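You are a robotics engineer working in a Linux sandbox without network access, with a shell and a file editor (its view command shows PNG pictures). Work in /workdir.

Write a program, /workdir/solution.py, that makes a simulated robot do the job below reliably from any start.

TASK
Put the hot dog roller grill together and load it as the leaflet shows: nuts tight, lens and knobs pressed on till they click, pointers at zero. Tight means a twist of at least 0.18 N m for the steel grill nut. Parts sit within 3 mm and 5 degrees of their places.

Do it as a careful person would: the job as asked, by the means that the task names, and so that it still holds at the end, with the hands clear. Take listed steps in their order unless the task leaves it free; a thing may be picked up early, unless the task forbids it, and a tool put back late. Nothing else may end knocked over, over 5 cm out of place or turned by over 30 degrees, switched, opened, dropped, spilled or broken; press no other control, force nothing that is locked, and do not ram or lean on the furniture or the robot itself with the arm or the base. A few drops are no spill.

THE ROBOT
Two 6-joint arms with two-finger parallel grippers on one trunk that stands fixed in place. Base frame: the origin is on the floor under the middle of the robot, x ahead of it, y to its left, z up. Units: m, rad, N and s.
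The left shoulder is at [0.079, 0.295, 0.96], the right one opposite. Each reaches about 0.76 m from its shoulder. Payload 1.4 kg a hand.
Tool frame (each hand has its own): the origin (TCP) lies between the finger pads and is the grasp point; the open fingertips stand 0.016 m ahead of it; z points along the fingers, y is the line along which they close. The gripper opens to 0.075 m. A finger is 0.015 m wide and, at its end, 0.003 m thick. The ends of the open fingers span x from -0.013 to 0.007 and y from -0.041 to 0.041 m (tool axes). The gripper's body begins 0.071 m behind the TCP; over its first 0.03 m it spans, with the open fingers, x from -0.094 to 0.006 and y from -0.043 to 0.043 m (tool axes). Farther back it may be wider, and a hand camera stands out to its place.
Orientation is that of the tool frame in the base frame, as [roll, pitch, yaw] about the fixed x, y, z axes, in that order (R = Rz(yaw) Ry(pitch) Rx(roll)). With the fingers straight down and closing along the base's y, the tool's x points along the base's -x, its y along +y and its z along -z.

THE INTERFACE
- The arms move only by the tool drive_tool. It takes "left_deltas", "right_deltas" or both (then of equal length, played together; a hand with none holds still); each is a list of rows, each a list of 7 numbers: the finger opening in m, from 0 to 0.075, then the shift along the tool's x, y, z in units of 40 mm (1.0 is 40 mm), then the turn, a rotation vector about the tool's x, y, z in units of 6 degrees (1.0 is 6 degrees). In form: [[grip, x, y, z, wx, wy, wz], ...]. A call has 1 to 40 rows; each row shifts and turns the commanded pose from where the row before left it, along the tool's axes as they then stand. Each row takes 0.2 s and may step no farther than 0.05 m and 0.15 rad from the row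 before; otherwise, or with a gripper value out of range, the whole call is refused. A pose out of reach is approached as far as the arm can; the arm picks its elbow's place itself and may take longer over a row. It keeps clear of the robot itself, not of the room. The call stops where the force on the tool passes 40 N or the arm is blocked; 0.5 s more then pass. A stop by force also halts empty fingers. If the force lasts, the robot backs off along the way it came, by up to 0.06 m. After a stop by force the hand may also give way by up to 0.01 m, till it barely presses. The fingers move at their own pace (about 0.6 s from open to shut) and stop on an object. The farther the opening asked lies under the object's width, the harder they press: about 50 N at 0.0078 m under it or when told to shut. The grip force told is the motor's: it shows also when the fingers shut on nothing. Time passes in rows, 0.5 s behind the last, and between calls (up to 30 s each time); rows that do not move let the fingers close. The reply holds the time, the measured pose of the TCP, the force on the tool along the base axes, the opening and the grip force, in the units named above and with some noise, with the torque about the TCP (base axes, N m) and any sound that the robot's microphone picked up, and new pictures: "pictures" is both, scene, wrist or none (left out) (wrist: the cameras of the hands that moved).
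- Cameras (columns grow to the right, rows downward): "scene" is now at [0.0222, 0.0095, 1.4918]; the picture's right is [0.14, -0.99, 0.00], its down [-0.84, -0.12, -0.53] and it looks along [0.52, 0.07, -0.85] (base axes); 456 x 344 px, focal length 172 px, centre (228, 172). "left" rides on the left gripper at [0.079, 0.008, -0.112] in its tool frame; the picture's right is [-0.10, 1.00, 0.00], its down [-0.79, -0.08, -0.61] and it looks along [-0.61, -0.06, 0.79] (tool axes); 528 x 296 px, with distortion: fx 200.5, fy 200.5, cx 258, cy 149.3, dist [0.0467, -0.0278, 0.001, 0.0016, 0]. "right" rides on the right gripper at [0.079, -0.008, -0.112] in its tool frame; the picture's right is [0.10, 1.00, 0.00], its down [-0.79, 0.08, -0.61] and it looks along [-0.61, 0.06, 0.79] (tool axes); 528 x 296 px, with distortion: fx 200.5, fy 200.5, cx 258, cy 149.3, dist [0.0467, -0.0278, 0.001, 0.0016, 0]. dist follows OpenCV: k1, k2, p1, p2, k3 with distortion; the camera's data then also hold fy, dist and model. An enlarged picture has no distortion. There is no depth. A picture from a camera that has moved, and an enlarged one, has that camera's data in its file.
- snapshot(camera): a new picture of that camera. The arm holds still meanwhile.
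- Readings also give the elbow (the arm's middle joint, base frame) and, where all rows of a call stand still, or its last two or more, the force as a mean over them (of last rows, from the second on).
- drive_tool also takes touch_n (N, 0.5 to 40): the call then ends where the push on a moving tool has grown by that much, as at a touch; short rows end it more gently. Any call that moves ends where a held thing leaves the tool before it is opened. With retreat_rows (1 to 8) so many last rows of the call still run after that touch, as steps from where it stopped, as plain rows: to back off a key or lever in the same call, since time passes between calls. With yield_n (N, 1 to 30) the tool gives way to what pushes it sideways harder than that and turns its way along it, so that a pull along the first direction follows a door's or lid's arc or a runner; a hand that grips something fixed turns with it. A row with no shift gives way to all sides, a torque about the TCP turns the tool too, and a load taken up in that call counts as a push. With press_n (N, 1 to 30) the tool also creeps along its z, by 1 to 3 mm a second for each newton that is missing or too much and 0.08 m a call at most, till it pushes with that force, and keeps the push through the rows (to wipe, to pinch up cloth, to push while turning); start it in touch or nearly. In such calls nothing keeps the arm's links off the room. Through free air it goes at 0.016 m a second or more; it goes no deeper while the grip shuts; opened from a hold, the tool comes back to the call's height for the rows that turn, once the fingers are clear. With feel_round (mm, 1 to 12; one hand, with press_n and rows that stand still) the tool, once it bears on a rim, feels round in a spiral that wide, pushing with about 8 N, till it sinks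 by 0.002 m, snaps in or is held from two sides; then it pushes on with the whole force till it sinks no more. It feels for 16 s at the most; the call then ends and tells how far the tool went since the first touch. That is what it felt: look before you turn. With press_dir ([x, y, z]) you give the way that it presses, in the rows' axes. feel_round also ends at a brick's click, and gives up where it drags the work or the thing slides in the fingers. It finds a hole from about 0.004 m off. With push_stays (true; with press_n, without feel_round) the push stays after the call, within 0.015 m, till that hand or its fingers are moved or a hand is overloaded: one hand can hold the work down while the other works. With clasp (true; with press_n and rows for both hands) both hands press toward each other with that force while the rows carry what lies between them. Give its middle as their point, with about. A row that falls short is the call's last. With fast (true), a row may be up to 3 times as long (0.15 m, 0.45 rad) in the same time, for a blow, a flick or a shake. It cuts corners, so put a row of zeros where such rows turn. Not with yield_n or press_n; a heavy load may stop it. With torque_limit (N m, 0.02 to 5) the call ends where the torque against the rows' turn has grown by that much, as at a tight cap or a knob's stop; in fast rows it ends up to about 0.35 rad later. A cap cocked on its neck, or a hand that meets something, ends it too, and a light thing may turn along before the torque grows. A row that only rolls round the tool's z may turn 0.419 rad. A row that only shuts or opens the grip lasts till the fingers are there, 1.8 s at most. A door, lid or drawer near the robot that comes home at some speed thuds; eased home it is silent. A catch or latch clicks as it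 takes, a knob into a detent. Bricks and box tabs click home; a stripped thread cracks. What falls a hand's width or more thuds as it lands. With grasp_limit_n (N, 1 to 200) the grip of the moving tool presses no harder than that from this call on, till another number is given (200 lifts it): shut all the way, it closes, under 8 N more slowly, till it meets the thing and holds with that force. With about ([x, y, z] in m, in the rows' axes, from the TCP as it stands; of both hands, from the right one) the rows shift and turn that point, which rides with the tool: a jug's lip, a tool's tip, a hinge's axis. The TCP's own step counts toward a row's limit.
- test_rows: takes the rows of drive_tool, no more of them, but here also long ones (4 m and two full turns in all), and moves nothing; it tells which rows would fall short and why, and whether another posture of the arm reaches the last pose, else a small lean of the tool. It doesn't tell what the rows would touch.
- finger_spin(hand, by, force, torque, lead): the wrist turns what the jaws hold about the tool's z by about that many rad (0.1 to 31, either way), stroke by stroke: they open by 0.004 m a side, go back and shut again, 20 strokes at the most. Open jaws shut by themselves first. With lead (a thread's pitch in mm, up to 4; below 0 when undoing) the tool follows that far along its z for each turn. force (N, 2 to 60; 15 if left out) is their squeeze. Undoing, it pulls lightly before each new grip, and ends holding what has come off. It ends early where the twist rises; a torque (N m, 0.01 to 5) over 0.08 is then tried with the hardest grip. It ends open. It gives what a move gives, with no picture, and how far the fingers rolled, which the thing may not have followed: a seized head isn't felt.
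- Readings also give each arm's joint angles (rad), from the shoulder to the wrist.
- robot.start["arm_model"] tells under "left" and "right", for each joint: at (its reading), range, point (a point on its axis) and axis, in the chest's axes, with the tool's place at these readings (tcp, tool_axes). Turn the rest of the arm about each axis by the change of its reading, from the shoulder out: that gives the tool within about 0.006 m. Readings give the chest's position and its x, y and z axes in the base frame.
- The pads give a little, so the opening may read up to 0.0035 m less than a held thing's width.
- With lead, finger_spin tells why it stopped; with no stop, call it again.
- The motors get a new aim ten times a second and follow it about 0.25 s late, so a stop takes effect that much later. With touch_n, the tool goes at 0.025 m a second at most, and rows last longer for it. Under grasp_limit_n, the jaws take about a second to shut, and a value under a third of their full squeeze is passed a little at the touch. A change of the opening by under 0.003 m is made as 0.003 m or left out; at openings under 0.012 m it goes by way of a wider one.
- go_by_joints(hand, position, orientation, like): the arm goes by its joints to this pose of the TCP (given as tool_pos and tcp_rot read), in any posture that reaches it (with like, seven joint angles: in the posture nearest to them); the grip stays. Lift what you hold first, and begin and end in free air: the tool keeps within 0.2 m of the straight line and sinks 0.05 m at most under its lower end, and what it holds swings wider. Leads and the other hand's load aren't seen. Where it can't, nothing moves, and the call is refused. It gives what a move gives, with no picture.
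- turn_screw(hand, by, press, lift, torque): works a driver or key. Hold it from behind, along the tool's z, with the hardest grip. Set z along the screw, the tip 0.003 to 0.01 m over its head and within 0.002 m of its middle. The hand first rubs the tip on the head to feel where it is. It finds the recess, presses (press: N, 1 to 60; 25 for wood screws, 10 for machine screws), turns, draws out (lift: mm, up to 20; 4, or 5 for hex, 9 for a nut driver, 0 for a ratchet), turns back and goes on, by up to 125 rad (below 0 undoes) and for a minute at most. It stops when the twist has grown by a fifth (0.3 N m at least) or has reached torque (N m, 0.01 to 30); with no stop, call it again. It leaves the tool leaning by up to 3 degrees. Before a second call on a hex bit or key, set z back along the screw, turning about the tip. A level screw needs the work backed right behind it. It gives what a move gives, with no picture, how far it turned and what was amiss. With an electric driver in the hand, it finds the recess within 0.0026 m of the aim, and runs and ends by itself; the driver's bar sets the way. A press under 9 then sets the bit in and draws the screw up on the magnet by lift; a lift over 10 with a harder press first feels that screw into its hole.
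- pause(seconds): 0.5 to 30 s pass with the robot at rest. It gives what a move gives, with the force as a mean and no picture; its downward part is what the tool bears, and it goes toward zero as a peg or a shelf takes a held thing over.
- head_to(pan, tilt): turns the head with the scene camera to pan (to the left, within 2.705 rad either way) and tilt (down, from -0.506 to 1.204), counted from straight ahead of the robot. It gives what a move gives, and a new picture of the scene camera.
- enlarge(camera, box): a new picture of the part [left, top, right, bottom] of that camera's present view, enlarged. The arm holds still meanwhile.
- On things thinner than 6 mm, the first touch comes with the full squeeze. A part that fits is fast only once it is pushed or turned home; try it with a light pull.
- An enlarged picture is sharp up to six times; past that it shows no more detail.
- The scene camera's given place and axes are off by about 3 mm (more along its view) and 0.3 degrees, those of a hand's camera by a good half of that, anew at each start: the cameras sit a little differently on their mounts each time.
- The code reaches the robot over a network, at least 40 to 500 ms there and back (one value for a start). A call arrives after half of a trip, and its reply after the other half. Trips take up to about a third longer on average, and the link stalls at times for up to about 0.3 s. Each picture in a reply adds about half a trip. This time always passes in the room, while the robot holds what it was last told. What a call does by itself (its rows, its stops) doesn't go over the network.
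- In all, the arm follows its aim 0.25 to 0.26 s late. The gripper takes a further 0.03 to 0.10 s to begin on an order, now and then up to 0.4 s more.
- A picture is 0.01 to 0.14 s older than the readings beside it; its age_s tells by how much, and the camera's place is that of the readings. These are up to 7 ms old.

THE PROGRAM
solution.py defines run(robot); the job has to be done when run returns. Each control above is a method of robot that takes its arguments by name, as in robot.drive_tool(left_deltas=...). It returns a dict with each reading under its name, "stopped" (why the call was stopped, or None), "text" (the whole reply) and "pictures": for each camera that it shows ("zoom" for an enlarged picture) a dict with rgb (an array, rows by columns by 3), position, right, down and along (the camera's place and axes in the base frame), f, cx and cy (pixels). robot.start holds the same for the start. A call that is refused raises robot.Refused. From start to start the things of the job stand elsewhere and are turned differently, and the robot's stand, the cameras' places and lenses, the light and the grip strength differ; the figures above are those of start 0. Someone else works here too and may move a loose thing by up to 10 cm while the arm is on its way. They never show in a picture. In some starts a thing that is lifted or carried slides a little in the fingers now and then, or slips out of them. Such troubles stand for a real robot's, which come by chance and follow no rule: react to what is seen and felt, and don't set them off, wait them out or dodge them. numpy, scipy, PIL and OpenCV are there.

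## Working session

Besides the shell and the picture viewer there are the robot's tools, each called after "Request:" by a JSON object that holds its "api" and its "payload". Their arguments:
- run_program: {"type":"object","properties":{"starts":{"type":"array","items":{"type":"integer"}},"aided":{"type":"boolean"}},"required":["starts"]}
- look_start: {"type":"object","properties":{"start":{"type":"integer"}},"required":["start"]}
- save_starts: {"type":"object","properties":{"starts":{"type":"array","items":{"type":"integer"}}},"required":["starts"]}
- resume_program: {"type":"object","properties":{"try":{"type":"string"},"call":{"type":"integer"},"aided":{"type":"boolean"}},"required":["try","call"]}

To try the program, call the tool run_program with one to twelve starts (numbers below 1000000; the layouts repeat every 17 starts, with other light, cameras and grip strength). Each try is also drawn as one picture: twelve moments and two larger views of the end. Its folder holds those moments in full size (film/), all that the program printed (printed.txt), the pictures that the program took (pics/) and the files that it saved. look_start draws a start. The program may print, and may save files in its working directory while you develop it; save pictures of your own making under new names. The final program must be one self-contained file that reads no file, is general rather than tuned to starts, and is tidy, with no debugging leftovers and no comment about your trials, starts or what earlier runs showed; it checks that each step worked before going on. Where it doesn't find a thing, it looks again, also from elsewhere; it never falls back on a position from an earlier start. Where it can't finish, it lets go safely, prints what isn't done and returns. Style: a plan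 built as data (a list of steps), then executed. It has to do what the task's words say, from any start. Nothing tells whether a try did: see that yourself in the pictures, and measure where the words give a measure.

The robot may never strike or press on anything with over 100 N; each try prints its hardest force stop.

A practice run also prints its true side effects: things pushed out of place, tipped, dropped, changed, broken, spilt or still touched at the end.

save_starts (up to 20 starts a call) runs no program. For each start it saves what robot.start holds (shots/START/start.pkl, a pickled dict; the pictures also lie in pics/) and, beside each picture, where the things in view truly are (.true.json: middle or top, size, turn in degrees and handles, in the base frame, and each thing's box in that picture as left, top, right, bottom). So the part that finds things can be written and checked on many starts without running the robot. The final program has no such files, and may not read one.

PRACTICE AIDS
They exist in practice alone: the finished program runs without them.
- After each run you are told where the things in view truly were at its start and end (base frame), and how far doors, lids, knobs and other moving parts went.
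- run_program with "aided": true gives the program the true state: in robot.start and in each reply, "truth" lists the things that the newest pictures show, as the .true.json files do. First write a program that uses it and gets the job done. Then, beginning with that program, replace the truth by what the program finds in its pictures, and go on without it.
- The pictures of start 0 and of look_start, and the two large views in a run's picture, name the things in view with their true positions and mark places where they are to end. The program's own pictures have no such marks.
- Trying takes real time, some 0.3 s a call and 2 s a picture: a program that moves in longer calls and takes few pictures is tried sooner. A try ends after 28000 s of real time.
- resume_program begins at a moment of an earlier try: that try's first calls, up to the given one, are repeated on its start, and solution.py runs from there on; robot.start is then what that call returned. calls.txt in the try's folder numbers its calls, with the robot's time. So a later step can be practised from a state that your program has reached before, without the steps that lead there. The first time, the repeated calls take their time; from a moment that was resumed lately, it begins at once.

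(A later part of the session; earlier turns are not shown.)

```bash
cd /workdir && cat src/j_job.py
```

```text
# ---------------------------------------------------------------- the skills

class Job:
    SNAP_PUSHES = 2, 6, 10, 14, 17, 20, 23, 26, 29
    TIGHT = 0.26

    def __init__(self, robot):
        self.robot, self.head, self.scene = robot, Head(robot), None
        self.arms = [Arm(robot, side) for side in SIDES]
        self.thing = None

    # -- finding things with the head

    def head_screens(self, but=()):
        placed = [(thing.kind.shape, thing.T) for thing in self.scene.things if thing.placed and thing not in but]
        near = [(CHEST, np.eye(4)), *[(arm.shape(), np.eye(4)) for arm in self.arms]]
        return ([(shape, T, 0.002) for shape, T in self.scene.solids()[:2] + placed]
                + [(shape, T, 0.008) for shape, T in near])

    def clear_view(self, points):
        """Take the arms out of the head's way."""
        for arm in self.arms:
            postures = arm.q, PARKED, RAISED
            hidden = [arm_shape(arm.side, q).hides(self.head.wide.camera[:3, 3], points, 0.01).mean() for q in postures]
            best = np.argmin(np.add(hidden, (0, 0.01, 0.02)))
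            if best:
                self.travel(arm, postures[best])

    def panorama(self):
        self.clear_view(self.scene.spots()[::37])
        return stitch(self.head.tiles(self.scene.grill), self.scene.grill, (-0.3, 0.36), (-0.6, 0.6))

    def survey(self):
        """Find the grill and all the parts."""
        for arm in self.arms:
            arm.swing([PARKED], 0.035)
        self.scene = Scene(self.head.find_grill())
        view = self.panorama()
        for kind in KINDS:
            for T in search(kind, view, self.scene.spots(), self.head_screens(), kind.count):
                self.scene.things.append(Thing(kind, T, resting(kind, T, 2.5, 1.5)))
                self.scene.fixtures += [(kind.stand, level(T, T[2, 3]))] if kind.stand else []

    def find_again(self, thing):
        """Look for a thing near where it was."""
        scene, kind = self.scene, thing.kind
        middle = level(thing.T, TABLE_Z)[:3, 3]
        self.clear_view(padded(middle, 0.1))
        spots = scene.spots(but=[thing])
        found = search(kind, self.head.view(padded(middle, 0.2)), spots[norm(spots - middle) < 0.15],
                       self.head_screens(), 1)
        if found:
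            thing.T, thing.doubt = found[0], resting(kind, found[0], 3, 2)
        return bool(found)

    # -- moving, and looking with the hands

    def travel(self, arm, q):
        for other in self.arms:
            if other is not arm and not other.held and norm(other.q - PARKED) > 0.2 and norm(other.q - RAISED) > 0.2:
                other.swing(route(self.scene, other, PARKED), 0.035)
        arm.swing(route(self.scene, arm, q), 0.025 if arm.held else 0.035)

    def travel_to(self, arm, tool):
        self.travel(arm, arm.solve(tool)[0])

    def screens(self, arm, but=()):
        return arm.screens() + [(shape, T, 0.5 * MM) for shape, T in self.scene.solids([arm.held, *but])]

    def see_grill(self, arm, view, **search):
        screens = [screen for screen in self.screens(arm) if screen[0] is not GRILL]
        return arm.observe(GRILL, lambda x: self.scene.grill, [view], spread(0.1, 0.03), screens, 0.35, **search)

    def calibrate(self, arm):
        """Learn where the hand's camera sits, and how the arm's readings differ from its true pose."""
        scene, target = self.scene, apply(self.scene.grill, (-0.02, 0, 0.05))
        toward = np.arctan2(*(target - shoulder(arm.side))[1::-1])
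        arm.opening = 0.075
        for i, (tilt, roll, far) in enumerate(((25, 0, 0.22), (40, 60, 0.15), (25, -60, 0.15))):
            more, back = grid(np.arange(0, 31, 5), np.arange(0, 0.3, 0.03))
            tools = (at(*target) @ turn(EZ, toward) @ FINGERS_DOWN @ turn(EY, -(tilt + more) * DEG)
                     @ turn(EZ, roll * DEG) @ at(z=-far - back))
            q, room = arm.solve(tools)
            able = (room > 0.01) & (scene.clearance(arm, q, 0.075, 0.05) > 0.045)
            self.travel(arm, q[np.where(able, more / 200 + back, np.inf).argmin()])
            if i == 0:
                view = arm.view(apply(arm.tool(), finger_points(arm.width)[:70]), 2)
                arm.observe(finger_outlines(arm.width), arm.tool, [view], spread(0.3, 0.2))
                self.see_grill(arm, arm.view(padded(target, 0.25)), samples=5000)
            self.see_grill(arm, arm.view(apply(scene.grill, np.concatenate(GRILL.corners))))
        arm.calibrated = True

    def see_thing(self, arm, thing):
        kind = thing.kind
        view = arm.view(padded(apply(thing.T, kind.shape.surface()), 0.012))
        fit = arm.observe(kind.shape, lambda x: thing.T, [view], thing.doubt, self.screens(arm, [thing]), 0.3)
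        if not fit:
            raise Trouble(f"the {kind.name} isn't where it was")
        thing.T = fit.T

    def see_held(self, arm, view=None):
        """Look how the load sits in the fingers, where it may have slid."""
        shape = arm.held.kind.shape
        view = view or arm.view(padded(apply(arm.load(), shape.surface()), 0.008))
        screens = [screen for screen in self.screens(arm) if screen[0] is not shape]
        arm.P[arm.GRIP, arm.GRIP] += spread((2, 0, 2), (0, 2.5 if arm.held.kind.period else 1, 0))
        return arm.observe(shape, arm.load, [view], spread(0.05, 0.03), screens, 0.28, enough=0.9)

    def aim_at(self, arm, goal):
        """Look at the load and at the grill around its goal."""
        view = arm.view(padded(apply(np.array([arm.load(), goal]), arm.held.kind.shape.surface()), 0.025))
        return self.see_held(arm, view), self.see_grill(arm, view)

    # -- getting hold of a thing

    def fetch(self, things, home):
        """Get one of the things into a hand that can put it at home. Returns that arm."""
        scene = self.scene
        for done in range(14):
            finals = [final_holds(scene, arm, things[0], home) for arm in self.arms]
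            plan = least(plan_grasp(scene, thing, final) for thing in things for final in finals)
            if not plan or plan.cost > 8 + 2 * done + min(final.costs.min(initial=np.inf) for final in finals):
                plan = (least(plan_relay(scene, arm, thing, final)
                              for thing in things for arm in self.arms for final in finals)
                        or plan or least(plan_pull(scene, final.arm, thing, final) for thing in things for final in finals))
            if not plan:
                break
            arms = [plan.first.arm, plan.second.arm] if isinstance(plan, Relay) else [plan.arm]
            for arm in [arm for arm in arms if not arm.calibrated][:1]:
                self.calibrate(arm)
                break
            else:
                {Grasp: self.pick, Relay: self.relay, Pull: self.pull}[type(plan)](plan)
                if arms[-1].held:
                    return arms[-1]
        raise Trouble(f"no hand gets hold of the {things[0].kind.name}")

    def pull(self, pull):
        arm, thing = pull.arm, pull.thing
        self.thing, on_thing, arm.opening = thing, inv(thing.T) @ pull.start, 0
        self.travel_to(arm, arm.above(pull.start, 0.04))
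        self.see_thing(arm, thing)
        start = thing.T @ on_thing
        arm.settle(arm.above(start, 0.016), 2, 3, 2, 3)
        arm.settle(start, 2.5, 2, 3, 2)
        for share in (0.33, 0.67, 1):
            miss = arm.move(shifted(start, share * pull.way), 0.005, push=-pull.push * EZ)
            arm.lead[:3] += (0.6 * miss[:3]).clip(-0.006, 0.006)
        arm.move(shifted(start, pull.way), 0.005)
        arm.relax()
        arm.move(shifted(arm.tool(), 0.03 * EZ - 0.004 * unit(pull.way)))
        thing.T = pull.end
        self.find_again(thing)

    def pick(self, grasp, giver=None):
        arm, thing, kind = grasp.arm, grasp.thing, grasp.thing.kind
        self.thing, on_thing, arm.opening = thing, inv(thing.T) @ grasp.tool, (kind.width + 2 * kind.play) * MM
        self.travel_to(arm, arm.above(grasp.tool, 0.045))
        self.see_thing(arm, thing)
        tool = thing.T @ on_thing
        arm.lead += 0.7 * arm.move(arm.above(tool, 0.02)).clip(-0.006, 0.006)
        arm.settle(tool, 1.5, 1.2, 1.0, 4)
        miss = offset(np.eye(4), inv(tool) @ arm.tool()) * (1, 0, 1, 0, 1, 0)
        arm.jaws(0, grasp_limit_n=kind.squeeze)
        if not arm.grips(kind):
            raise Trouble(f"the fingers missed the {kind.name}")
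        if giver:
            self.release(giver)
            self.travel(giver, PARKED)
        arm.held, arm.lead = thing, np.zeros(6)
        arm.set_grip(inv(grasp.hold @ nudged(np.eye(4), miss)), spread((1, 0.6, 1), (1.5, 2, 1.5)))
        arm.move(arm.above(arm.tool(), 0.035), 0.008)
        self.see_held(arm)

    def relay(self, relay):
        giver, thing = relay.first.arm, relay.first.thing
        self.pick(relay.first)
        if not thing.kind.stand:
            return self.set_down(giver, relay.tool @ inv(relay.first.hold))
        self.travel_to(giver, relay.tool)
        self.see_held(giver)
        thing.doubt = spread(3, 1.5)
        with self.scene.supposing(thing, giver.load(), giver.shape()):
            grasp = plan_grasp(self.scene, thing, relay.second)
            if not grasp:
                raise Trouble(f"the other hand can't take the {thing.kind.name} over")
            self.pick(grasp, giver)

    # -- putting it down

    def set_down(self, arm, place):
        def over(height):
            return arm.above(place @ inv(arm.in_hand()), height * MM)

        thing = arm.held
        self.travel_to(arm, over(35))
        self.lower(arm, over, 22, 0)
        self.release(arm)
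        thing.T = level(thing.T, TABLE_Z)
        thing.doubt = resting(thing.kind, thing.T, 3, 2)

    def seat(self, arm, home):
        """Bring the load over its home and let it down there."""
        thing, kind = arm.held, arm.held.kind
        tool, _ = rate_drops(self.scene, arm, thing, home, inv(arm.in_hand())[None])
        goal = home @ kind.twins[norm(offset(home @ kind.twins, tool[0] @ arm.in_hand())).argmin()]

        def over(height):
            return shifted(goal, height * MM * EZ) @ inv(arm.in_hand())

        self.travel_to(arm, over(kind.entry + 24))
        for _ in range(4):
            self.aim_at(arm, goal)
            arm.lead += 0.8 * arm.move(over(kind.entry + 11))
            arm.settle(over(kind.entry + 5), 1.5, 2.5, 0.8, 3)
            self.aim_at(arm, goal)
            arm.settle(over(kind.entry + 3), 0.7, 2.5, 0.5)
            if self.lower(arm, over, kind.entry, kind.proud):
                return
            arm.move(over(kind.entry + 22), 0.008)
        raise Trouble(f"the {kind.name} doesn't go into its place")

    def lower(self, arm, over, height, floor):
        """Let the load down to the floor height in steps, pushing a little where it lags. False if it is blocked."""
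        push, moment = 0, arm.moment
        while push < 5 and norm(arm.moment - moment) < 0.35:
            goal = max(height - 7, floor)
            miss = arm.move(over(goal), 0.003, push=-push * EZ)
            height, before = goal - miss[2] / MM, height
            if height < floor + 1.5 and (push > arm.held.kind.weight or arm.held.kind is WIENER):
                return True
            push += 1.2 * (before - height < 3 or goal == floor)
        return height < floor + 2.5

    def release(self, arm):
        """Open the fingers as far as there is room, and lift the hand off."""
        thing, kind = arm.held, arm.held.kind
        arm.held = None
        arm.relax()
        thing.T = arm.load()
        openings = (kind.width + np.linspace(5, 2 * kind.play, 5)) * MM
        rooms = [self.scene.clearance(arm, arm.q[None], opening, 0.003, [thing])[0] for opening in openings]
        arm.jaws(openings[np.argmax(rooms + 0.3 * openings)], grasp_limit_n=200)
        arm.move(arm.above(arm.tool(), 0.035), 0.008)

    def check(self, arm, thing, home):
        """Look whether a thing sits at home."""
        kind = thing.kind
        goal = home @ kind.twins[norm(offset(home @ kind.twins, thing.T)).argmin()]
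        view = arm.view(padded(apply(goal, kind.shape.surface()), 0.03))
        screens = self.screens(arm, [thing])
        self.see_grill(arm, view)
        doubt = spread(1.5, 1.5) if kind.period else spread((0.4, 0.4, 2), (1, 1, 2))
        fit = locate(kind.shape, goal, doubt, [view], screens)
        thing.T = goal
        return fit, offset(goal, fit.T)

    def put(self, kind, home, drop=0.0):
        """Put a loose part of a kind at home. Returns the part."""
        holding = [arm for arm in self.arms if arm.held]
        arm = holding[0] if holding else self.fetch(self.scene.loose(kind), shifted(home, drop * EZ))
        thing = arm.held
        self.seat(arm, shifted(home, drop * EZ))
        self.release(arm)
        self.check(arm, thing, shifted(home, kind.proud * MM * EZ))
        thing.placed = True
        return thing

    # -- fastening it

    def tighten(self, nut, home):
        """Screw a nut down, stroke by stroke, until the fingers feel it tight."""
        nut.T = shifted(home, 1.5 * MM * EZ)
        arm, tools = max([(arm, plan_strokes(self.scene, arm, nut)) for arm in self.arms], key=lambda p: len(p[1]))
        if not arm.calibrated:
            self.calibrate(arm)
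        arm.opening = 0.05
        self.travel_to(arm, arm.above(tools[0], 0.03))
        self.see_grill(arm, arm.view(padded(nut.T[:3, 3], 0.07)))
        squeeze, twists = 12, []
        for _ in range(int(9 * 72 / len(tools))):
            arm.settle(tools[0], 1.5, 2, 1.5, 3)
            arm.jaws(0, grasp_limit_n=squeeze)
            if not arm.grips(NUT):
                raise Trouble("the fingers missed the nut")
            arm.follow(tools[1:] @ inv(tools[0]) @ arm.tool(), push=-2 * EZ)
            twists.append(arm.moment[2])
            arm.relax()
            arm.jaws(0.05)
            if len(twists) > 3 and min(twists[-2:]) > self.TIGHT:
                break
            arm.follow(tools[-2::-2])
        arm.move(arm.above(arm.tool(), 0.035), 0.008)
        nut.T = home
        return twists

    def press(self, thing, home):
        """Press a part onto its post with the shut fingertips until it snaps."""
        top = apply(home, (0, 0, np.concatenate(thing.kind.shape.corners)[:, 2].max() + thing.kind.proud * MM))
        options = []
        for arm in self.arms:
            tools, costs = fingertip_poses(arm, top, (15, 20, 25), [0])
            costs = costs * 10 + rate_tools(self.scene, arm, tools, 0, 20, [thing]) + 3 * (not arm.calibrated)
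            options.append(Grasp(arm, thing, None, tools[costs.argmin()], costs.min() + norm(arm.tool()[:3, 3] - top)))
        arm, tool = least(options).arm, least(options).tool
        if not arm.calibrated:
            self.calibrate(arm)
        arm.opening = 0
        self.travel_to(arm, arm.above(tool, 0.025))
        self.see_grill(arm, arm.view(padded(top, 0.07)))
        arm.settle(arm.above(tool, 0.006), 1, 2.5, 1.5, 4)
        arm.sounds = ""
        for push in self.SNAP_PUSHES:
            arm.move(tool, 0.005, push=-push * EZ)
            if "snap" in arm.sounds or "click" in arm.sounds:
                break
        arm.move(tool, 0.012)
        arm.move(arm.above(tool, 0.035))
        thing.T = home
        return push, arm.sounds

    # -- after a mishap

    def recover(self):
        """Take the hands clear of the work, and look for what is no longer where it was."""
        for arm in self.arms:
            held, arm.held = arm.held, None
            if held or arm.tool()[2, 3] < TABLE_Z + 0.16:
                arm.relax()
                if held and arm.grips(held.kind):
                    arm.held = held
                elif held:
                    held.T = arm.load()
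                elif arm.width > MM:
                    arm.jaws(max(arm.opening, arm.width + 0.008), grasp_limit_n=200)
                arm.move(arm.above(arm.tool(), 0.03), 0.008)
        if self.thing and not self.thing.placed and not any(arm.held for arm in self.arms):
            self.find_again(self.thing)

    def persist(self, name, action, *arguments):
        for _ in range(6):
            try:
                return action(*arguments)
            except (Trouble, self.robot.Refused) as trouble:
                print(f"{name}: {trouble}")
                self.recover()
        raise Trouble("it went wrong too often")
```

```bash
cd /workdir && cat src/i_scene.py src/k_plan.py
```

```text
# ---------------------------------------------------------------- the scene

NEIGHBOURS = neighbours_shape()


@dataclass(eq=False)
class Thing:
    kind: Kind
    T: np.ndarray
    doubt: np.ndarray  # covariance of T
    placed: bool = False


class Scene:
    """Where everything is believed to be."""

    def __init__(self, grill):
        self.grill, self.things = grill, []
        self.fixtures = [(LEAFLET, grill), (NEIGHBOURS, grill)]

    def loose(self, kind):
        return [thing for thing in self.things if thing.kind is kind and not thing.placed]

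    def solids(self, but=()):
        things = [(thing.kind.shape, thing.T) for thing in self.things if thing not in but]
        return [(GRILL, self.grill), *self.fixtures, *things]

    @contextmanager
    def supposing(self, thing, T, *shapes):
        """For a while, the thing lies at T and further shapes are in the way."""
        before = thing.T, self.fixtures
        thing.T, self.fixtures = T, self.fixtures + [(shape, np.eye(4)) for shape in shapes]
        try:
            yield
        finally:
            thing.T, self.fixtures = before

    def gap(self, points, most, but=()):
        """For each set of points, its least distance from the table and from all that stands on it."""
        flat = points.reshape(-1, 3)
        gaps = np.minimum(flat[:, 2] - TABLE_Z + MM, most)
        for shape, T in self.solids(but):
            corners = apply(T, np.concatenate(shape.corners))
            near = np.flatnonzero(flat[:, 2] < corners[:, 2].max() + most)
            gaps[near] = np.minimum(gaps[near], shape.gap(apply(inv(T), flat[near]), most))
        return gaps.reshape(points.shape[:-1]).min(axis=-1, initial=most)

    def room(self, thing, poses, most):
        """The room beside a thing at each of many poses on the table."""
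        return self.gap(apply(shifted(poses, most * EZ), thing.kind.shape.surface()), most, [thing])

    def clearance(self, arm, q, opening, most=0.008, but=()):
        """The room around the arm and what it holds, at each set of joint readings."""
        elbow, wrist, tool = (arm.base(arm.x) @ T for T in links(arm.side, q + arm.x[arm.JOINTS] + arm.x[arm.PLAY]))
        parts = [(apply(tool, finger_points(opening)), 0), (apply(tool, body_points(opening)), 0.008),
                 (np.linspace(elbow[:, :3, 3], wrist[:, :3, 3], 6, axis=1), 0.045)]
        if arm.held and arm.held not in but:
            parts.append((apply(tool @ arm.in_hand(), arm.held.kind.shape.surface()), 0))
        return np.min([self.gap(points, most + bulk, [arm.held, *but]) - bulk for points, bulk in parts], axis=0)

    def spots(self, height=0.0, but=()):
        """Points at a height over the table, 3 mm apart, where nothing known stands."""
        spots = np.c_[tuple(grid(np.arange(-0.235, 0.3, 0.003), np.arange(-0.53, 0.53, 0.003), [height]))]
        probes = spots + 0.02 * EZ
        spots = apply(self.grill, spots[np.minimum(GRILL.gap(probes, 0.01), LEAFLET.gap(probes, 0.01)) > 0.005])
        for thing in self.things:
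            spots = spots if thing in but else spots[~covered(thing.kind, thing.T, spots)]
        return spots

    def places(self, thing):
        """Poses on the table around a thing at which it would lie clear of all else."""
        x, y, yaw = grid(*[np.arange(-0.18, 0.181, 0.015)] * 2, np.arange(0, thing.kind.period or 1, 15) * DEG)
        places = at(x + thing.T[0, 3], y + thing.T[1, 3], TABLE_Z) @ turn(EZ, yaw)
        places = places[(inv(self.grill) @ places)[:, 0, 3] > thing.kind.face[0] * MM - 0.225]
        corners = apply(shifted(places, 0.008 * EZ), np.concatenate(thing.kind.shape.corners)[:8])
        places = places[self.gap(corners, 0.008, [thing]) > 0.006]
        return places[self.room(thing, places, 0.008) > 0.006]


# ---------------------------------------------------------------- planning

def route(scene, arm, goal):
    """A way in joint space to the goal that draws the arm up and in as far as it needs to stay clear."""
    ends = np.array([arm.q, goal])
    drawn_in = (READY - ends) * (0, 1, 1, 1, 1, 0)
    best = None
    for shares in itertools.product((0, 0.2, 0.45, 0.8), repeat=2):
        if best and sum(shares) > best[0]:
            continue
        path = np.array([ends[0], *(ends + drawn_in * np.array(shares)[:, None]), ends[1]])
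        q = np.concatenate([np.linspace(a, b, n, endpoint=False) for a, b, n in zip(path, path[1:], (4, 22, 4))])
        tools = forward(arm.side, np.r_[ends, q])[:, :3, 3]
        wanted = np.minimum(0.035, 0.004 + 0.3 * norm(tools[2:, None] - tools[:2]).min(axis=1))
        short = (wanted - scene.clearance(arm, q, max(arm.opening, arm.width), 0.035)).clip(0)
        cost = sum(shares) + ((short / 0.005) ** 2).sum()
        if not best or cost < best[0]:
            best = cost, path[1:]
    return best[1]


def rate_tools(scene, arm, tools, opening, lift, but=(), least=3):
    """The cost of bringing the open hand down to each of many poses; infinite where it can't be done."""
    flat = tools.reshape(-1, 4, 4)
    q, room = arm.solve(flat)
    room = np.minimum(room, arm.solve(shifted(flat, lift * MM * EZ))[1] + 0.003) / MM
    costs = np.full(len(flat), np.inf)
    rows = np.flatnonzero(room > least)
    for part in np.array_split(rows, len(rows) // 300 + 1) if len(rows) else ():
        clear = scene.clearance(arm, q[part], opening * MM, but=but) / MM
        costs[part] = np.where(clear > 0.3, 0.1 * (6 - clear).clip(0) ** 2, np.inf) + 25 / room[part]
    return costs.reshape(tools.shape[:-2])


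def lean(tools):
    """How far (degrees) the line between the fingers is from level."""
    return np.abs(np.arcsin(tools[..., 2, 1].clip(-1, 1))) / DEG


def cheapest(tools, costs):
    """For each hold (the last axis of costs), its best pose of the tool and the cost of that."""
    tools, costs = tools.reshape(-1, *tools.shape[-3:]), costs.reshape(-1, costs.shape[-1])
    best = costs.argmin(axis=0), np.arange(costs.shape[1])
    return tools[best], costs[best]


def rate_drops(scene, arm, thing, home, holds):
    """For each hold, the best pose of the tool with the thing at home, and its cost."""
    kind, held = thing.kind, arm.held
    tools = home @ kind.twins[:, None] @ holds
    with scene.supposing(thing, home):
        arm.held = None
        costs = rate_tools(scene, arm, tools, kind.width + 5, kind.entry + 8)
        arm.held = held
    return cheapest(tools, costs + (lean(tools) / 25) ** 2)


def rate_picks(scene, arm, thing, holds):
    """For each hold, the best pose of the tool on the thing where it lies, and its cost."""
    kind = thing.kind
    pads = pose(p=apply(holds, [(0, 0, 0.01)])[:, 0])
    gripped = thing.T @ kind.twins[:, None, None] @ pads @ kind.twists[:, None] @ inv(pads)
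    tools = gripped @ holds
    costs = rate_tools(scene, arm, tools, kind.width + 2 * kind.play, 20) + (lean(tools) / 20) ** 2
    costs += (norm(offset(np.eye(4), kind.twists))[:, None] / (15 * DEG)) ** 2
    twisted = np.isfinite(costs) & (norm(offset(np.eye(4), kind.twists)) > DEG)[:, None]
    costs[twisted] += np.where(scene.room(thing, gripped[twisted], 5 * MM) > 0, 0, np.inf)
    return cheapest(tools, costs)


def rate_holds(holds):
    """Holds near the middle of a thing and from above are the surer ones."""
    off_middle = np.einsum("ij,ij->i", holds[:, :3, 3], unit(holds[:, :3, 0] * (1, 1, 0)))
    return (off_middle / 0.04) ** 2 + (np.arccos(-holds[:, 2, 2]) / (35 * DEG)) ** 2


@dataclass
class Choice:
    """The holds among which an arm may choose, and what each costs."""
    arm: Arm
    holds: np.ndarray
    costs: np.ndarray

    def best(self, count):
        order = np.argsort(self.costs)[:min(count, np.isfinite(self.costs).sum())]
        return Choice(self.arm, self.holds[order], self.costs[order])

    def reach(self, kind, poses):
        """For each pose of a thing, the room that is left in the arm's range at the easiest of the holds."""
        return np.array([self.arm.solve(T @ kind.twins[:, None] @ self.holds)[1].max() for T in poses])


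@dataclass
class Grasp:
    arm: Arm
    thing: Thing
    hold: np.ndarray
    tool: np.ndarray
    cost: float


@dataclass
class Relay:
    """One hand takes a thing as it can and brings it to a place, where the next takes it as it should."""
    first: Grasp
    tool: np.ndarray
    second: Choice
    cost: float


@dataclass
class Pull:
    """A shut fingertip comes down at the tool pose start and draws a thing along by the shift way, to the pose end."""
    arm: Arm
    thing: Thing
    start: np.ndarray
    way: np.ndarray
    push: float
    end: np.ndarray
    cost: float


def least(plans):
    """The cheapest of the plans that can be carried out, or None."""
    return min([plan for plan in plans if plan and np.isfinite(plan.cost)], key=lambda plan: plan.cost, default=None)


def final_holds(scene, arm, thing, home):
    """The holds with which an arm can put a thing at home."""
    holds = thing.kind.holds
    return Choice(arm, holds, rate_holds(holds) + rate_drops(scene, arm, thing, home, holds)[1]).best(80)


def plan_grasp(scene, thing, choice):
    if not len(choice.holds):
        return None
    tools, costs = rate_picks(scene, choice.arm, thing, choice.holds)
    i = (costs + choice.costs).argmin()
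    return least([Grasp(choice.arm, thing, choice.holds[i], tools[i], costs[i] + choice.costs[i])])


def plan_relay(scene, giver, thing, second):
    """What lies in a stand goes from hand to hand in the air; other things are set down on the table."""
    kind, in_air = thing.kind, thing.kind.stand is not None
    if not len(second.holds) or (in_air and giver is second.arm):
        return None
    first = Choice(giver, kind.holds, rate_picks(scene, giver, thing, kind.holds)[1] + rate_holds(kind.holds)).best(40)
    if not len(first.holds):
        return None
    x, y, yaw = grid((0.34, 0.4), (-0.06, 0, 0.06), (-20, 0, 20))
    places = at(x, y, TABLE_Z + 0.18) @ turn(EZ, (90 + yaw) * DEG) if in_air else scene.places(thing)
    reach = np.minimum(first.reach(kind, places), second.best(20).reach(kind, places))
    order = np.argsort(norm(places[:, :2, 3] - thing.T[:2, 3]) - 15 * np.minimum(reach, 0.03))
    relays = []
    for place in places[order[reach[order] > 0.004][:40]]:
        tools, costs = rate_drops(scene, giver, thing, place, first.holds)
        for i in np.argsort(costs + first.costs)[:12 if in_air else 1]:
            if np.isfinite(costs[i]):
                hand = [arm_shape(giver.side, inverse(giver.side, tools[i])[0], kind.width * MM)] * in_air
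                with scene.supposing(thing, place, *hand):
                    grasp = plan_grasp(scene, thing, second.best(20))
                if grasp:
                    grasp, cost = plan_grasp(scene, thing, Choice(giver, first.holds[[i]], first.costs[[i]])), grasp.cost
                    relays.append(Relay(grasp, tools[i], second, first.costs[i] + costs[i] + cost))
        if len(relays) > 11:
            break
    return least(relays)


def fingertip_poses(arm, point, tilts, rolls):
    """Poses of the shut hand, tilted away from the shoulder, with its lowest corner on a point; and their costs."""
    side, tilt, roll = grid((-25, 0, 25), tilts, rolls)
    toward = np.arctan2(*(point - shoulder(arm.side))[1::-1])
    tools = turn(EZ, toward + side * DEG) @ FINGERS_DOWN @ turn(EY, -tilt * DEG) @ turn(EZ, roll * DEG)
    corners = apply(tools, finger_points(0)[:20])
    lowest = corners[np.arange(len(tools)), corners[..., 2].argmin(axis=1)]
    return shifted(tools, point - lowest), (tilt / 45) ** 4 + (side / 40) ** 2


def drawn(T, catch, way, radius):
    """The poses that a thing passes as it slides on the table, caught at a point of its own and drawn along way."""
    poses, step = [T], way / 8
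    for _ in range(8):
        r = T[:3, :3] @ catch
        shift = (radius ** 2 * step + (r @ step) * r) / (radius ** 2 + r @ r)
        T = nudged(T, np.r_[shift, np.cross(r, shift) / radius ** 2])
        poses.append(T)
    return np.array(poses)


def plan_pull(scene, arm, thing, final):
    """The pull after which a thing is best to take, or else the one that brings it nearest."""
    kind, options, pulls = thing.kind, [], []
    anyhow = Choice(arm, kind.holds, rate_holds(kind.holds) + 10)
    tilted = Choice(arm, kind.holds, np.abs(np.arccos(-kind.holds[:, 2, 2]) - 35 * DEG)).best(30)
    for (x, y, *inward), slant, far in itertools.product(kind.catches, (-15, 0, 15), (0.02, 0.035, 0.05, 0.07, 0.1)):
        catch, face = np.array([x, y, 0]), np.r_[inward, 0]
        way = far * apply(turn(EZ, heading(thing.T) + slant * DEG), face)
        poses = drawn(thing.T, catch, way, 0.62 * np.hypot(*kind.face[:2]) * MM)
        if poses[-1, :3, :3] @ face @ way > np.cos(30 * DEG) * far:
            reach = [min(choice.reach(kind, poses[-1:])[0], 0.025) for choice in (final, tilted) if len(choice.holds)]
            options.append((far * 10 - np.mean(reach) * 150, apply(thing.T, catch), way, poses))
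    for cost, catch, way, poses in sorted(options, key=lambda option: option[0]):
        room = scene.room(thing, poses[1:], 5 * MM).min()
        if room < MM:
            continue
        point, way = catch - 0.01 * unit(way) + 0.006 * EZ, way + 0.008 * unit(way)
        tools, costs = fingertip_poses(arm, point, np.arange(20, 66, 5), (-90, -60, 0, 60, 90))
        for shift in (0 * way, way):
            costs = costs + rate_tools(scene, arm, shifted(tools, shift), 0, 15, [thing], 1.5) / 4
        if np.isfinite(costs.min()):
            with scene.supposing(thing, poses[-1]):
                grasp = plan_grasp(scene, thing, final) or plan_grasp(scene, thing, anyhow)
            cost += costs.min() - room / (3 * MM) + (grasp.cost if grasp else 40) / 2
            pulls.append(Pull(arm, thing, tools[costs.argmin()], way, 0, poses[-1], cost))
        if len(pulls) == 16:
            break
    return least(pulls)


def plan_strokes(scene, arm, nut):
    """The longest clockwise stroke about a nut's axis that the hand can make, as poses of the tool."""
    tilt, yaw = np.arange(10, 41, 5), np.arange(55, -56, -5)
    toward = np.arctan2(*(nut.T[:3, 3] - shoulder(arm.side))[1::-1]) / DEG
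    tools = at(*nut.T[:3, 3]) @ pinch((0, 0, 12), toward + yaw, tilt[:, None], 5)
    able = np.isfinite(rate_tools(scene, arm, tools, 50, 10, [nut], 9))
    runs = [list(run) for row in zip(tools, able) for ok, run in itertools.groupby(zip(*row), lambda p: p[1]) if ok]
    return np.array([tool for tool, _ in max(runs, key=len, default=[])])


# ---------------------------------------------------------------- the plan

@dataclass
class Step:
    """Put a part of a kind at a place in the grill's frame (mm, degrees), and fasten it."""
    name: str
    kind: Kind
    place: tuple
    fasten: object = None
    drop: float = 0  # how far over its place it is let go


def make_plan():
    sides = ("left", 1), ("right", -1)
    return [
        Step("drip pan", PAN, (BED_X, 0, DECK_Z, 90)),
        *[Step(f"roller {i + 1}", ROLLER, (x, 0, AXLE_Z, 90)) for i, x in enumerate(SLOT_XS[::-1])],
        *[Step(f"{side} axle cover", COVER, (BED_X, j * STUD_Y, WALL_Z, 0)) for side, j in sides],
        *[Step(f"{side} nut", NUT, (BED_X, j * STUD_Y, WALL_Z + COVER_HEIGHT, 0), Job.tighten) for side, j in sides],
        Step("lens", LENS, (SHAFT_X, 0, DECK_Z, 0), Job.press),
        *[Step(f"{side} knob", KNOB, (SHAFT_X, j * SHAFT_Y, DECK_Z, 0), Job.press) for side, j in sides],
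        Step("splash guard", GUARD, (BRACKET_X, 0, DECK_Z, 90)),
        *[Step(f"wiener {i + 1}", WIENER, (x - 15, 0, 90.7, 90), drop=8) for i, x in enumerate(SLOT_XS[:0:-1])],
    ]


def carry_out(job, step):
    home = job.scene.grill @ at(*np.multiply(step.place[:3], MM)) @ turn(EZ, step.place[3] * DEG)
    thing = job.persist(step.name, job.put, step.kind, home, step.drop * MM)
    if step.fasten:
        return job.persist(step.name, step.fasten, job, thing, home)
```

```bash
cd /workdir && cat src/g_arm.py src/h_head.py src/f_kinds.py
```

```text
# ---------------------------------------------------------------- an arm, and what is known of its true pose

class Trouble(Exception):
    """A step went wrong in a way that another try may mend."""


class Arm:
    """Moves one arm. A Kalman filter keeps the errors of its readings, of its camera's seat and of its grasp."""

    JOINTS, PLAY, BASE, MOUNT, GRIP = (slice(i, i + 6) for i in range(0, 30, 6))
    PLAY_SPREAD = np.array([0.1, 0.12, 0.15, 0.2, 0.2, 0.2]) * DEG
    BACKLASH = 0.12 * DEG

    def __init__(self, robot, side):
        self.robot, self.side = robot, side
        self.x, self.P = np.zeros(30), np.zeros((30, 30))
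        self.P[self.JOINTS, self.JOINTS] = np.diag(np.array([0.8, 1.2, 1.5, 2.5, 2.5, 2.5]) * DEG) ** 2
        self.P[self.PLAY, self.PLAY] = np.diag(self.PLAY_SPREAD) ** 2
        self.P[self.BASE, self.BASE] = spread(5, 0.6)
        self.P[self.MOUNT, self.MOUNT] = spread(2.2, 0.25)
        self.reading = self.aim = self.read(robot.start)
        self.q, self.lash, self.lead = inverse(side, self.reading)[0], 0.0, np.zeros(6)
        self.sounds = ""
        self.note(robot.start)
        self.wide = View(robot.start["pictures"][side])
        self.mount = inv(self.reading) @ self.wide.camera
        self.opening, self.held, self.grip, self.calibrated = 0.075, None, np.eye(4), False

    # -- what it knows

    def read(self, reply):
        return pose(Rotation.from_euler("xyz", reply[self.side + "_tcp_rot"]).as_matrix(),
                    reply[self.side + "_tool_pos"])

    def note(self, reply):
        """Take in the readings of a reply."""
        self.reply, self.reading = reply, self.read(reply)
        self.width, self.squeeze = (reply[self.side + key] for key in ("_gripper_width", "_gripper_force"))
        self.sounds += str(reply.get("heard", ""))
        self.force, self.moment = (np.array(reply[self.side + key]) for key in ("_contact_force", "_moment"))
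        q = inverse(self.side, self.reading)[0]
        self.lash = np.clip(self.lash - (q[0] - self.q[0]), -self.BACKLASH, self.BACKLASH)
        kept = np.exp(-0.015 - norm(q - self.q) / (60 * DEG))
        scale = np.ones(30)
        scale[self.PLAY] = kept
        self.q, self.x, self.P = q, self.x * scale, self.P * np.outer(scale, scale)
        self.P[self.PLAY, self.PLAY] += np.diag(self.PLAY_SPREAD) ** 2 * (1 - kept ** 2)

    def base(self, x):
        return nudged(at(*shoulder(self.side)), x[..., self.BASE]) @ at(*-shoulder(self.side))

    def tool(self, x=None):
        x = self.x if x is None else x
        q = self.q + x[..., self.JOINTS] + x[..., self.PLAY] + self.lash * np.eye(6)[0]
        return self.base(x) @ forward(self.side, q)

    def camera(self, x=None):
        x = self.x if x is None else x
        return self.tool(x) @ nudged(self.mount, x[..., self.MOUNT])

    def in_hand(self, x=None):
        return nudged(self.grip, (self.x if x is None else x)[..., self.GRIP])

    def load(self, x=None):
        return self.tool(x) @ self.in_hand(x)

    def shape(self):
        return Shape().add(arm_shape(self.side, self.q + self.x[self.JOINTS], self.width), self.base(self.x))

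    def set_grip(self, grip, covariance):
        self.grip, self.x[self.GRIP], self.P[self.GRIP], self.P[:, self.GRIP] = grip, 0, 0, 0
        self.P[self.GRIP, self.GRIP] = covariance

    def solve(self, T):
        """The readings of the joints at which the tool truly lies at T, and the room left in the arm's range."""
        q, _ = inverse(self.side, inv(self.base(self.x)) @ T)
        q = q - self.x[self.JOINTS] - self.x[self.PLAY]
        stretch = (UPPER_ARM + FOREARM) * (1 - np.cos((q[..., 2] - ELBOW_ZERO).clip(0) / 2))
        room = np.minimum(stretch, 0.1 * np.minimum(q - JOINT_MIN, JOINT_MAX - q).min(axis=-1))
        return q, np.minimum(room, _)

    # -- what it sees

    def view(self, points, most=4.0):
        self.wide.camera = self.camera()
        reply = self.robot.enlarge(camera=self.side, box=zoom_box(self.wide, points, most))
        return View(reply["pictures"]["zoom"], self.camera())

    def screens(self, margin=2 * MM):
        held = [(self.held.kind.shape, self.load(), margin)] if self.held else []
        return [(hand_shape(self.width), self.tool(), margin), *held]

    def observe(self, shape, place, views, slack, screens=(), least=0.4, riding=True, **search):
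        """Fit a shape whose pose is place(state) to views, and learn from where it lies. Returns the fit or None."""
        start, camera = self.x.copy(), self.camera()

        def seen(x):
            x = x + np.r_[np.zeros((1, 30)), 1e-6 * np.eye(30)]
            T = np.broadcast_to(camera @ inv(self.camera(x)) @ place(x) if riding else place(x), (31, 4, 4))
            H = offset(T[0], T[1:]).T / 1e-6
            return T[0], H, H @ self.P @ H.T + slack

        prior, H, S = seen(start)
        fit = locate(shape, prior, S, views, screens, **search)
        if fit.share < least or fit.count < 12:
            return None
        for _ in range(3):
            T, H, S = seen(self.x)
            gain = self.P @ H.T @ np.linalg.inv(S)
            self.x = start + gain @ (offset(T, fit.T) + H @ (self.x - start))
        self.P = self.P - gain @ (S - np.linalg.inv(np.linalg.inv(fit.covariance) + 1e-3 * np.linalg.inv(S))) @ gain.T
        if riding:
            fit.T = self.camera() @ inv(camera) @ fit.T
            for view in views:
                view.camera = self.camera()
        return fit

    # -- how it moves

    def drive(self, aims, **options):
        """Send the aim through the given poses. Raises Trouble where the robot stops or the load is gone."""
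        poses = [self.aim]
        for aim in aims:
            way = offset(poses[-1], aim)
            count = int(max(norm(way[:3]) / 0.045, norm(way[3:]) / 0.145)) + 1
            poses += list(nudged(poses[-1], np.outer(np.arange(1, count + 1) / count, way)))
        for i in range(0, len(poses) - 1, 40):
            part = np.array(poses[i:i + 41])
            steps = offset(np.eye(4), inv(part[:-1]) @ part[1:]) / np.repeat((0.04, 6 * DEG), 3)
            rows = np.c_[np.full(len(steps), self.opening), steps].tolist()
            self.note(self.robot.drive_tool(**{self.side + "_deltas": rows}, **options))
            self.aim = part[-1]
            if self.reply["stopped"]:
                self.aim, self.lead = self.reading, np.zeros(6)
                raise Trouble(self.reply["stopped"])
            if self.held and not self.grips(self.held.kind):
                raise Trouble(f"the {self.held.kind.name} is loose in the fingers")

    def grips(self, kind):
        return max(0.8, kind.width - 5) < self.width / MM < kind.width + 4 and self.squeeze > 1

    def swing(self, path, pace=0.025):
        """Go through the given joint angles, starting and ending gently."""
        path = np.array([inverse(self.side, self.aim)[0], *[q + self.give(q) for q in path]])
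        fine = np.concatenate([np.linspace(a, b, 30) for a, b in zip(path, path[1:])])
        poses = forward(self.side, fine)
        steps = offset(poses[:-1], poses[1:])
        run = np.r_[0, np.cumsum(np.maximum(norm(steps[:, :3]) / pace, norm(steps[:, 3:]) / (4 * pace)) + 1e-9)]
        speeds = np.arange(int(run[-1]) + 5) + 1.0
        speeds = np.minimum(3, np.minimum(speeds, speeds[::-1]))
        marks = np.cumsum(speeds) / speeds.sum() * run[-1]
        self.lead = np.zeros(6)
        self.drive(forward(self.side, np.array([np.interp(marks, run, joint) for joint in fine.T]).T))

    def aim_for(self, T, push=(0, 0, 0), twist=(0, 0, 0)):
        """The aim that brings the tool to T, bears its load and presses with push and twist, as the joints are soft."""
        q = self.solve(T)[0]
        ahead = q[0] - self.q[0] - self.lash
        q[0] += self.BACKLASH * np.sign(ahead) if abs(ahead) > 0.03 * DEG else -self.lash
        give = self.give(q, np.r_[push, twist])
        q = inverse(self.side, nudged(forward(self.side, q), self.lead))[0] + give
        return forward(self.side, np.clip(q, JOINT_MIN + (0, 0, 0.3, 0, 0, 0), JOINT_MAX))

    def give(self, q, wrench=np.zeros(6)):
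        """How far the joints give way to the load and to a force and torque that the tool exerts."""
        if self.held:
            lift = self.held.kind.weight * EZ
            wrench = wrench + np.r_[lift, np.cross(forward(self.side, q)[:3, :3] @ self.in_hand()[:3, 3], lift)]
        return jacobian(self.side, q).T @ wrench / JOINT_STIFFNESS

    def move(self, T, pace=0.012, push=(0, 0, 0), twist=(0, 0, 0), **options):
        """Take the tool straight to T. Returns the nudge by which it misses T."""
        way = offset(self.aim, self.aim_for(T, push, twist))
        count = int(max(norm(way[:3]) / pace, norm(way[3:]) / (5 * pace))) + 1
        self.drive(nudged(self.aim, np.outer(np.arange(1, count + 1) / count, way)), **options)
        return offset(self.tool(), T)

    def follow(self, poses, push=(0, 0, 0), twist=(0, 0, 0), **options):
        """Take the tool through the poses. Returns the nudge by which it misses the last one."""
        self.drive(np.array([self.aim_for(T, push, twist) for T in poses]), **options)
        return offset(self.tool(), poses[-1])

    def above(self, T, height):
        """The pose of the tool that high over T, drawn in toward the shoulder where the arm is too short for it."""
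        T = shifted(T, height * unit(EZ - T[2, 1] * T[:3, 1]))
        inward = unit((shoulder(self.side) - T[:3, 3]) * (1, 1, 0))
        return shifted(T, np.clip(0.004 - self.solve(T)[1], 0, 0.3 * height) * inward)

    def settle(self, T, sideways=1.0, upward=1.5, turned=0.6, tries=6):
        """Take the tool to T and correct it until it rests there within so many mm and degrees."""
        for _ in range(tries):
            miss = self.move(T)
            if norm(miss[:2]) < sideways * MM and abs(miss[2]) < upward * MM and norm(miss[3:]) < turned * DEG:
                return True
            self.lead += 0.7 * miss.clip(-0.012, 0.012)
        return False

    def relax(self):
        """Stop pushing: aim at where the tool is."""
        self.lead = np.zeros(6)
        way = offset(self.aim, forward(self.side, self.q + self.give(self.q)))
        self.drive(nudged(self.aim, np.outer((0.3, 0.6, 0.85, 1), way)))

    def jaws(self, opening, **options):
        self.opening = float(np.clip(opening, 0, 0.075))
        self.drive(self.aim[None], **options)


# ---------------------------------------------------------------- the head camera

class Head:
    """The scene camera. Its pictures define the frame of the work, levelled by the grill."""

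    def __init__(self, robot):
        self.robot, self.fix = robot, np.eye(4)
        self.wide = View(robot.start["pictures"]["scene"])

    def take(self, picture):
        return View(picture, camera_pose(picture) @ self.fix)

    def snapshot(self):
        self.wide = self.take(self.robot.snapshot(camera="scene")["pictures"]["scene"])
        return self.wide

    def face(self, point):
        d = point - self.wide.camera[:3, 3]
        reply = self.robot.head_to(pan=float(np.arctan2(d[1], d[0])),
                                   tilt=float(min(np.arctan2(-d[2], norm(d[:2])), 1.2)))
        self.wide = self.take(reply["pictures"]["scene"])

    def view(self, points):
        if self.wide.holds(self.wide.project(points), 0).mean() < 0.7:
            self.face(points.mean(axis=0))
        return self.take(self.robot.enlarge(camera="scene", box=zoom_box(self.wide, points, 6))["pictures"]["zoom"])

    def tiles(self, grill):
        """Enlarged pictures of the table all around the grill."""
        square = np.c_[tuple(grid((-0.16, 0, 0.16), (-0.17, 0, 0.17), [0]))]
        return [self.view(apply(grill, square + (x, y, 0))) for y in (-0.45, -0.15, 0.15, 0.45) for x in (-0.12, 0.16)]

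    def find_grill(self):
        """The pose of the grill: the red patch that its edges fit best. None if there is none."""
        wide = self.snapshot()
        red, green, blue = np.moveaxis(wide.rgb.astype(float) + 1, -1, 0)
        mask = cv2.morphologyEx((red > 2.3 * green).astype(np.uint8), cv2.MORPH_CLOSE, np.ones((5, 5)))
        _, _, stats, centres = cv2.connectedComponentsWithStats(mask)
        for i in 1 + np.argsort(-stats[1:, cv2.CC_STAT_AREA])[:3]:
            middle = wide.at_height(centres[i], TABLE_Z + 0.04)
            view = self.view(padded(middle, 0.2))
            x, y = grid(*[np.arange(-0.07, 0.071, 0.005)] * 2)
            best = []
            for yaw in np.arctan2(middle[1], middle[0]) + np.arange(-90, 91, 3) * DEG:
                poses = at(middle[0] + x, middle[1] + y, TABLE_Z) @ turn(EZ, yaw)
                score = rate_poses(GRILL, poses, [view], reach=3, spacing=25)
                best.append((score.max(), poses[score.argmax()]))
            fits = [locate(GRILL, T, spread((5, 5, 4), (0.3, 0.3, 2)), [view])
                    for _, T in sorted(best, key=lambda b: -b[0])[:3]]
            fit = max(fits, key=lambda f: f.share)
            if fit.share > 0.45:
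                view = self.view(apply(fit.T, np.concatenate(GRILL.corners)))
                T = refine(GRILL, fit.T, [view], level(fit.T, TABLE_Z), spread((5, 5, 4), (0.3, 0.3, 2))).T
                change = level(T, TABLE_Z) @ inv(T)
                self.fix = self.fix @ inv(view.camera) @ change @ view.camera
                self.wide.camera = change @ self.wide.camera
                return level(T, TABLE_Z)
        return None


# ---------------------------------------------------------------- the kinds of parts, and finding them

TABLE_Z = 0.74
GRILL, LEAFLET = grill_shape(), leaflet_shape()

# Ranges of brightness, green to red and blue to red, each as a multiple of the table's.
BLACK = (0.05, 0.62), (1.02, 1.5), (1.22, 2.6)
STEEL = (0.55, 2.0), (0.9, 1.5), (1.15, 2.3)
MEAT = (0.85, 2.0), (0.45, 0.82), (0.15, 0.8)
AMBER = (0.95, 2.0), (0.68, 1.1), (0.0, 0.7)


def pinches(xs, y, z, depth, tilts, yaws=(0,)):
    """Grasps at points along a part's x, with the fingers depth below z (mm, degrees)."""
    x, yaw, tilt = grid(xs, yaws, tilts)
    return pinch((x, y, z), yaw, tilt, depth)


def rolls(angles):
    return (turn(EZ, [[0], [np.pi]]) @ turn(EX, np.asarray(angles) * DEG)).reshape(-1, 4, 4)


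def twists(yaws, leans):
    yaw, lean = grid(yaws, leans)
    return turn(EZ, yaw * DEG) @ turn(EX, lean * DEG)


def catches(length, width, outward):
    """Points along the sides of a rectangle where a fingertip can catch, and the way that it then moves them."""
    sides = [(x * length, j * width, 0, j) for x in np.arange(-0.8, 0.9, 0.2) for j in SIGNS]
    ends = [(j * length, y * width, j, 0) for y in ((-0.6, 0, 0.6) if width > 30 else [0]) for j in SIGNS]
    return np.array(sides + ends) * (MM, MM, outward, outward)


@dataclass(eq=False)
class Kind:
    """A kind of part. Sizes are in mm, angles in degrees, forces in N."""
    name: str
    count: int
    shape: Shape
    colour: tuple
    face: tuple  # half the length and width of the face that shows from above, and its height
    period: float  # the turn about the upright after which it looks the same; 0 if it is round
    holds: np.ndarray  # poses of the tool on it
    twins: np.ndarray  # turns that leave it the same
    width: float  # between the fingers
    play: float  # room between each finger and the part as they come
    entry: float  # how high over its place it first meets the grill
    weight: float
    proud: float = 0  # how high over its place it rests until it is fastened
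    squeeze: float = 200
    stand: Shape = None  # what it is laid out on
    rest: float = 0  # height of its origin over the table, as it is laid out
    twists: np.ndarray = field(default_factory=lambda: np.eye(4)[None])  # turns that closing fingers may give it
    catches: np.ndarray = ()


TILTS = np.r_[-30:10:10, 10:46:5]
ALL_ROUND = turn(EZ, np.arange(0, 360, 10) * DEG)
PAN = Kind("drip pan", 1, pan_shape(), BLACK, face=(86, 65, 16), period=180,
           holds=np.r_[pinches(np.arange(-75, 76, 15), -64.25, 16, 9.5, TILTS, (0, 180)),
                       turn(EZ, 90 * DEG) @ pinches(np.arange(-54, 55, 18), -85.25, 16, 9.5, TILTS, (0, 180))],
           twins=rolls([0]), width=2, play=10, entry=40, weight=1.4, twists=twists((0, -12, 12), (0, 8, 16)),
           catches=catches(84, 63, 1))
ROLLER = Kind("roller", 5, roller_shape(), STEEL, face=(88, 11, 0), period=180,
              holds=pinches((-32, -24), 0, 0, 7, TILTS), twins=rolls(np.arange(-48, 49, 6)), width=22, play=7,
              entry=17, weight=1.3, stand=rack_shape(), rest=20)
COVER = Kind("axle cover", 2, cover_shape(), BLACK, face=(76, 20, 8), period=180,
             holds=pinches(np.arange(-68, 65, 8), 0, 12, 8.5, TILTS), twins=rolls([0]), width=40, play=16, entry=26,
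             weight=0.8, twists=twists(np.arange(-30, 31, 6), [0]), catches=catches(76, 20, -1))
NUT = Kind("nut", 2, nut_shape(), STEEL, face=(14, 14, 15), period=0, holds=pinches([0], 0, 12, 6, TILTS),
           twins=ALL_ROUND, width=29.5, play=7, entry=14, weight=0.4, proud=6)
LENS = Kind("lens", 1, lens_shape(), AMBER, face=(10, 10, 9), period=0, holds=pinches([0], 0, 6, 2.5, TILTS),
            twins=ALL_ROUND, width=21, play=7, entry=9, weight=0.05, proud=1)
KNOB = Kind("knob", 2, knob_shape(), BLACK, face=(15, 15, 12), period=0,
            holds=pinches([0], 0, 12, 7, TILTS, np.arange(0, 360, 10)), twins=np.eye(4)[None], width=29.5, play=7,
            entry=12, weight=0.15, proud=1.5)
GUARD = Kind("splash guard", 1, guard_shape(), STEEL, face=(90, 4, 71), period=180,
             holds=pinches(np.arange(-70, 71, 10), 0, 76, 13, TILTS), twins=rolls([0]), width=6, play=12, entry=30,
             weight=1.0, stand=holder_shape(), rest=4)
WIENER = Kind("wiener", 4, wiener_shape(), MEAT, face=(73, 10, 0), period=180,
              holds=pinches((-40, -20, -10), 0, 0, 5, TILTS), twins=rolls(np.arange(-42, 43, 6)), width=20, play=6,
              entry=2, weight=0.45, squeeze=4, stand=tray_shape(), rest=16)
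KINDS = PAN, WIENER, COVER, ROLLER, NUT, KNOB, LENS, GUARD


def colour_mask(view, colour):
    rgb = cv2.blur(view.rgb, (3, 3)).astype(np.float32) + 1
    traits = np.dstack([rgb[..., 0], rgb[..., 1] / rgb[..., 0], rgb[..., 2] / rgb[..., 0]])
    wood = (rgb[..., 0] > 90) & (np.abs(traits[..., 1:] - (0.76, 0.48)) < 0.11).all(axis=2)
    low, high = np.array(colour).T * np.median(traits[wood], axis=0)
    return cv2.GaussianBlur(((traits > low) & (traits < high)).all(axis=2).astype(np.float32), (0, 0), 2)


def propose(kind, view, spots):
    """For each spot that it may rest on, the pose at which the kind's colour and edges fit best, and how well."""
    mask = colour_mask(view, kind.colour)
    length, width, height = kind.face
    face = np.c_[tuple(grid(np.linspace(-0.8, 0.8, 5) * (length - 3), np.array([-0.5, 0.5]) * width, [height]))] * MM

    def tint(poses, probes):
        u, v = np.clip(np.rint(view.project(apply(poses, probes))), 0, view.size - 1).astype(int).T
        return mask[v, u].mean(axis=0)

    poses = shifted(pose(p=spots), kind.rest * MM * EZ)
    poses = poses[tint(poses, face * (10 / length, 1, 1)) > 0.4]
    blocks = np.unique(poses[:, :2, 3] // 0.15, axis=0, return_inverse=True)[1].ravel()
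    turns = turn(EZ, np.arange(0, kind.period or 1, 3) * DEG)
    scores = np.zeros((len(turns), len(poses)))
    for score, T in zip(scores, turns):
        tints = tint(poses @ T, face)
        for block in np.unique(blocks[tints > 0.55]):
            chosen = (blocks == block) & (tints > 0.55)
            edges = rate_poses(kind.shape, poses[chosen] @ T, [view], reach=3, spacing=length / 6)
            score[chosen] = edges * np.sqrt(tints[chosen])
    return poses @ turns[scores.argmax(axis=0)], scores.max(axis=0)


def covered(kind, T, spots):
    """Which spots on the table lie under a thing of this kind at T, or close to it."""
    return (np.abs(apply(inv(T), spots)[:, :2]) < np.add(kind.face[:2], 14) * MM).all(axis=1)


def pointed(view, T):
    """The pose of a knob, turned to where its white pointer shows."""
    poses = T @ turn(EZ, np.arange(0, 360, 3) * DEG)
    pointer = np.c_[tuple(grid(np.arange(4, 12), (-1, 0, 1), [22]))] * MM
    return poses[view.sample(view.image[..., 0], view.project(apply(poses, pointer))).mean(axis=1).argmax()]


def search(kind, view, spots, screens, count):
    """The poses of up to count things of the kind that lie at some of the spots."""
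    poses, scores = propose(kind, view, spots)
    found = []
    for _ in range(count + 4):
        if np.any(scores > 0.2):
            T, score = poses[scores.argmax()], scores.max()
            scores[covered(kind, T, poses[:, :3, 3])] = 0
            T = pointed(view, T) if kind is KNOB else T
            fit = locate(kind.shape, T, resting(kind, T, 4, 2), [view], screens, samples=600)
            found.append((fit.share * score ** 0.5 * (fit.count > 15), fit.T))
    return [T for rating, T in sorted(found, key=lambda f: -f[0])[:count] if rating > 0.28]


def resting(kind, T, shift_mm, turn_deg):
    """Covariance of the pose of a thing that lies on the table or in its stand."""
    turned = turn_deg if kind.period else 2 * turn_deg if kind is KNOB else 0.01
    return spread((shift_mm, shift_mm, 0.4), (2.5 if kind is GUARD else 0.3, 0.3, turned), T)
```

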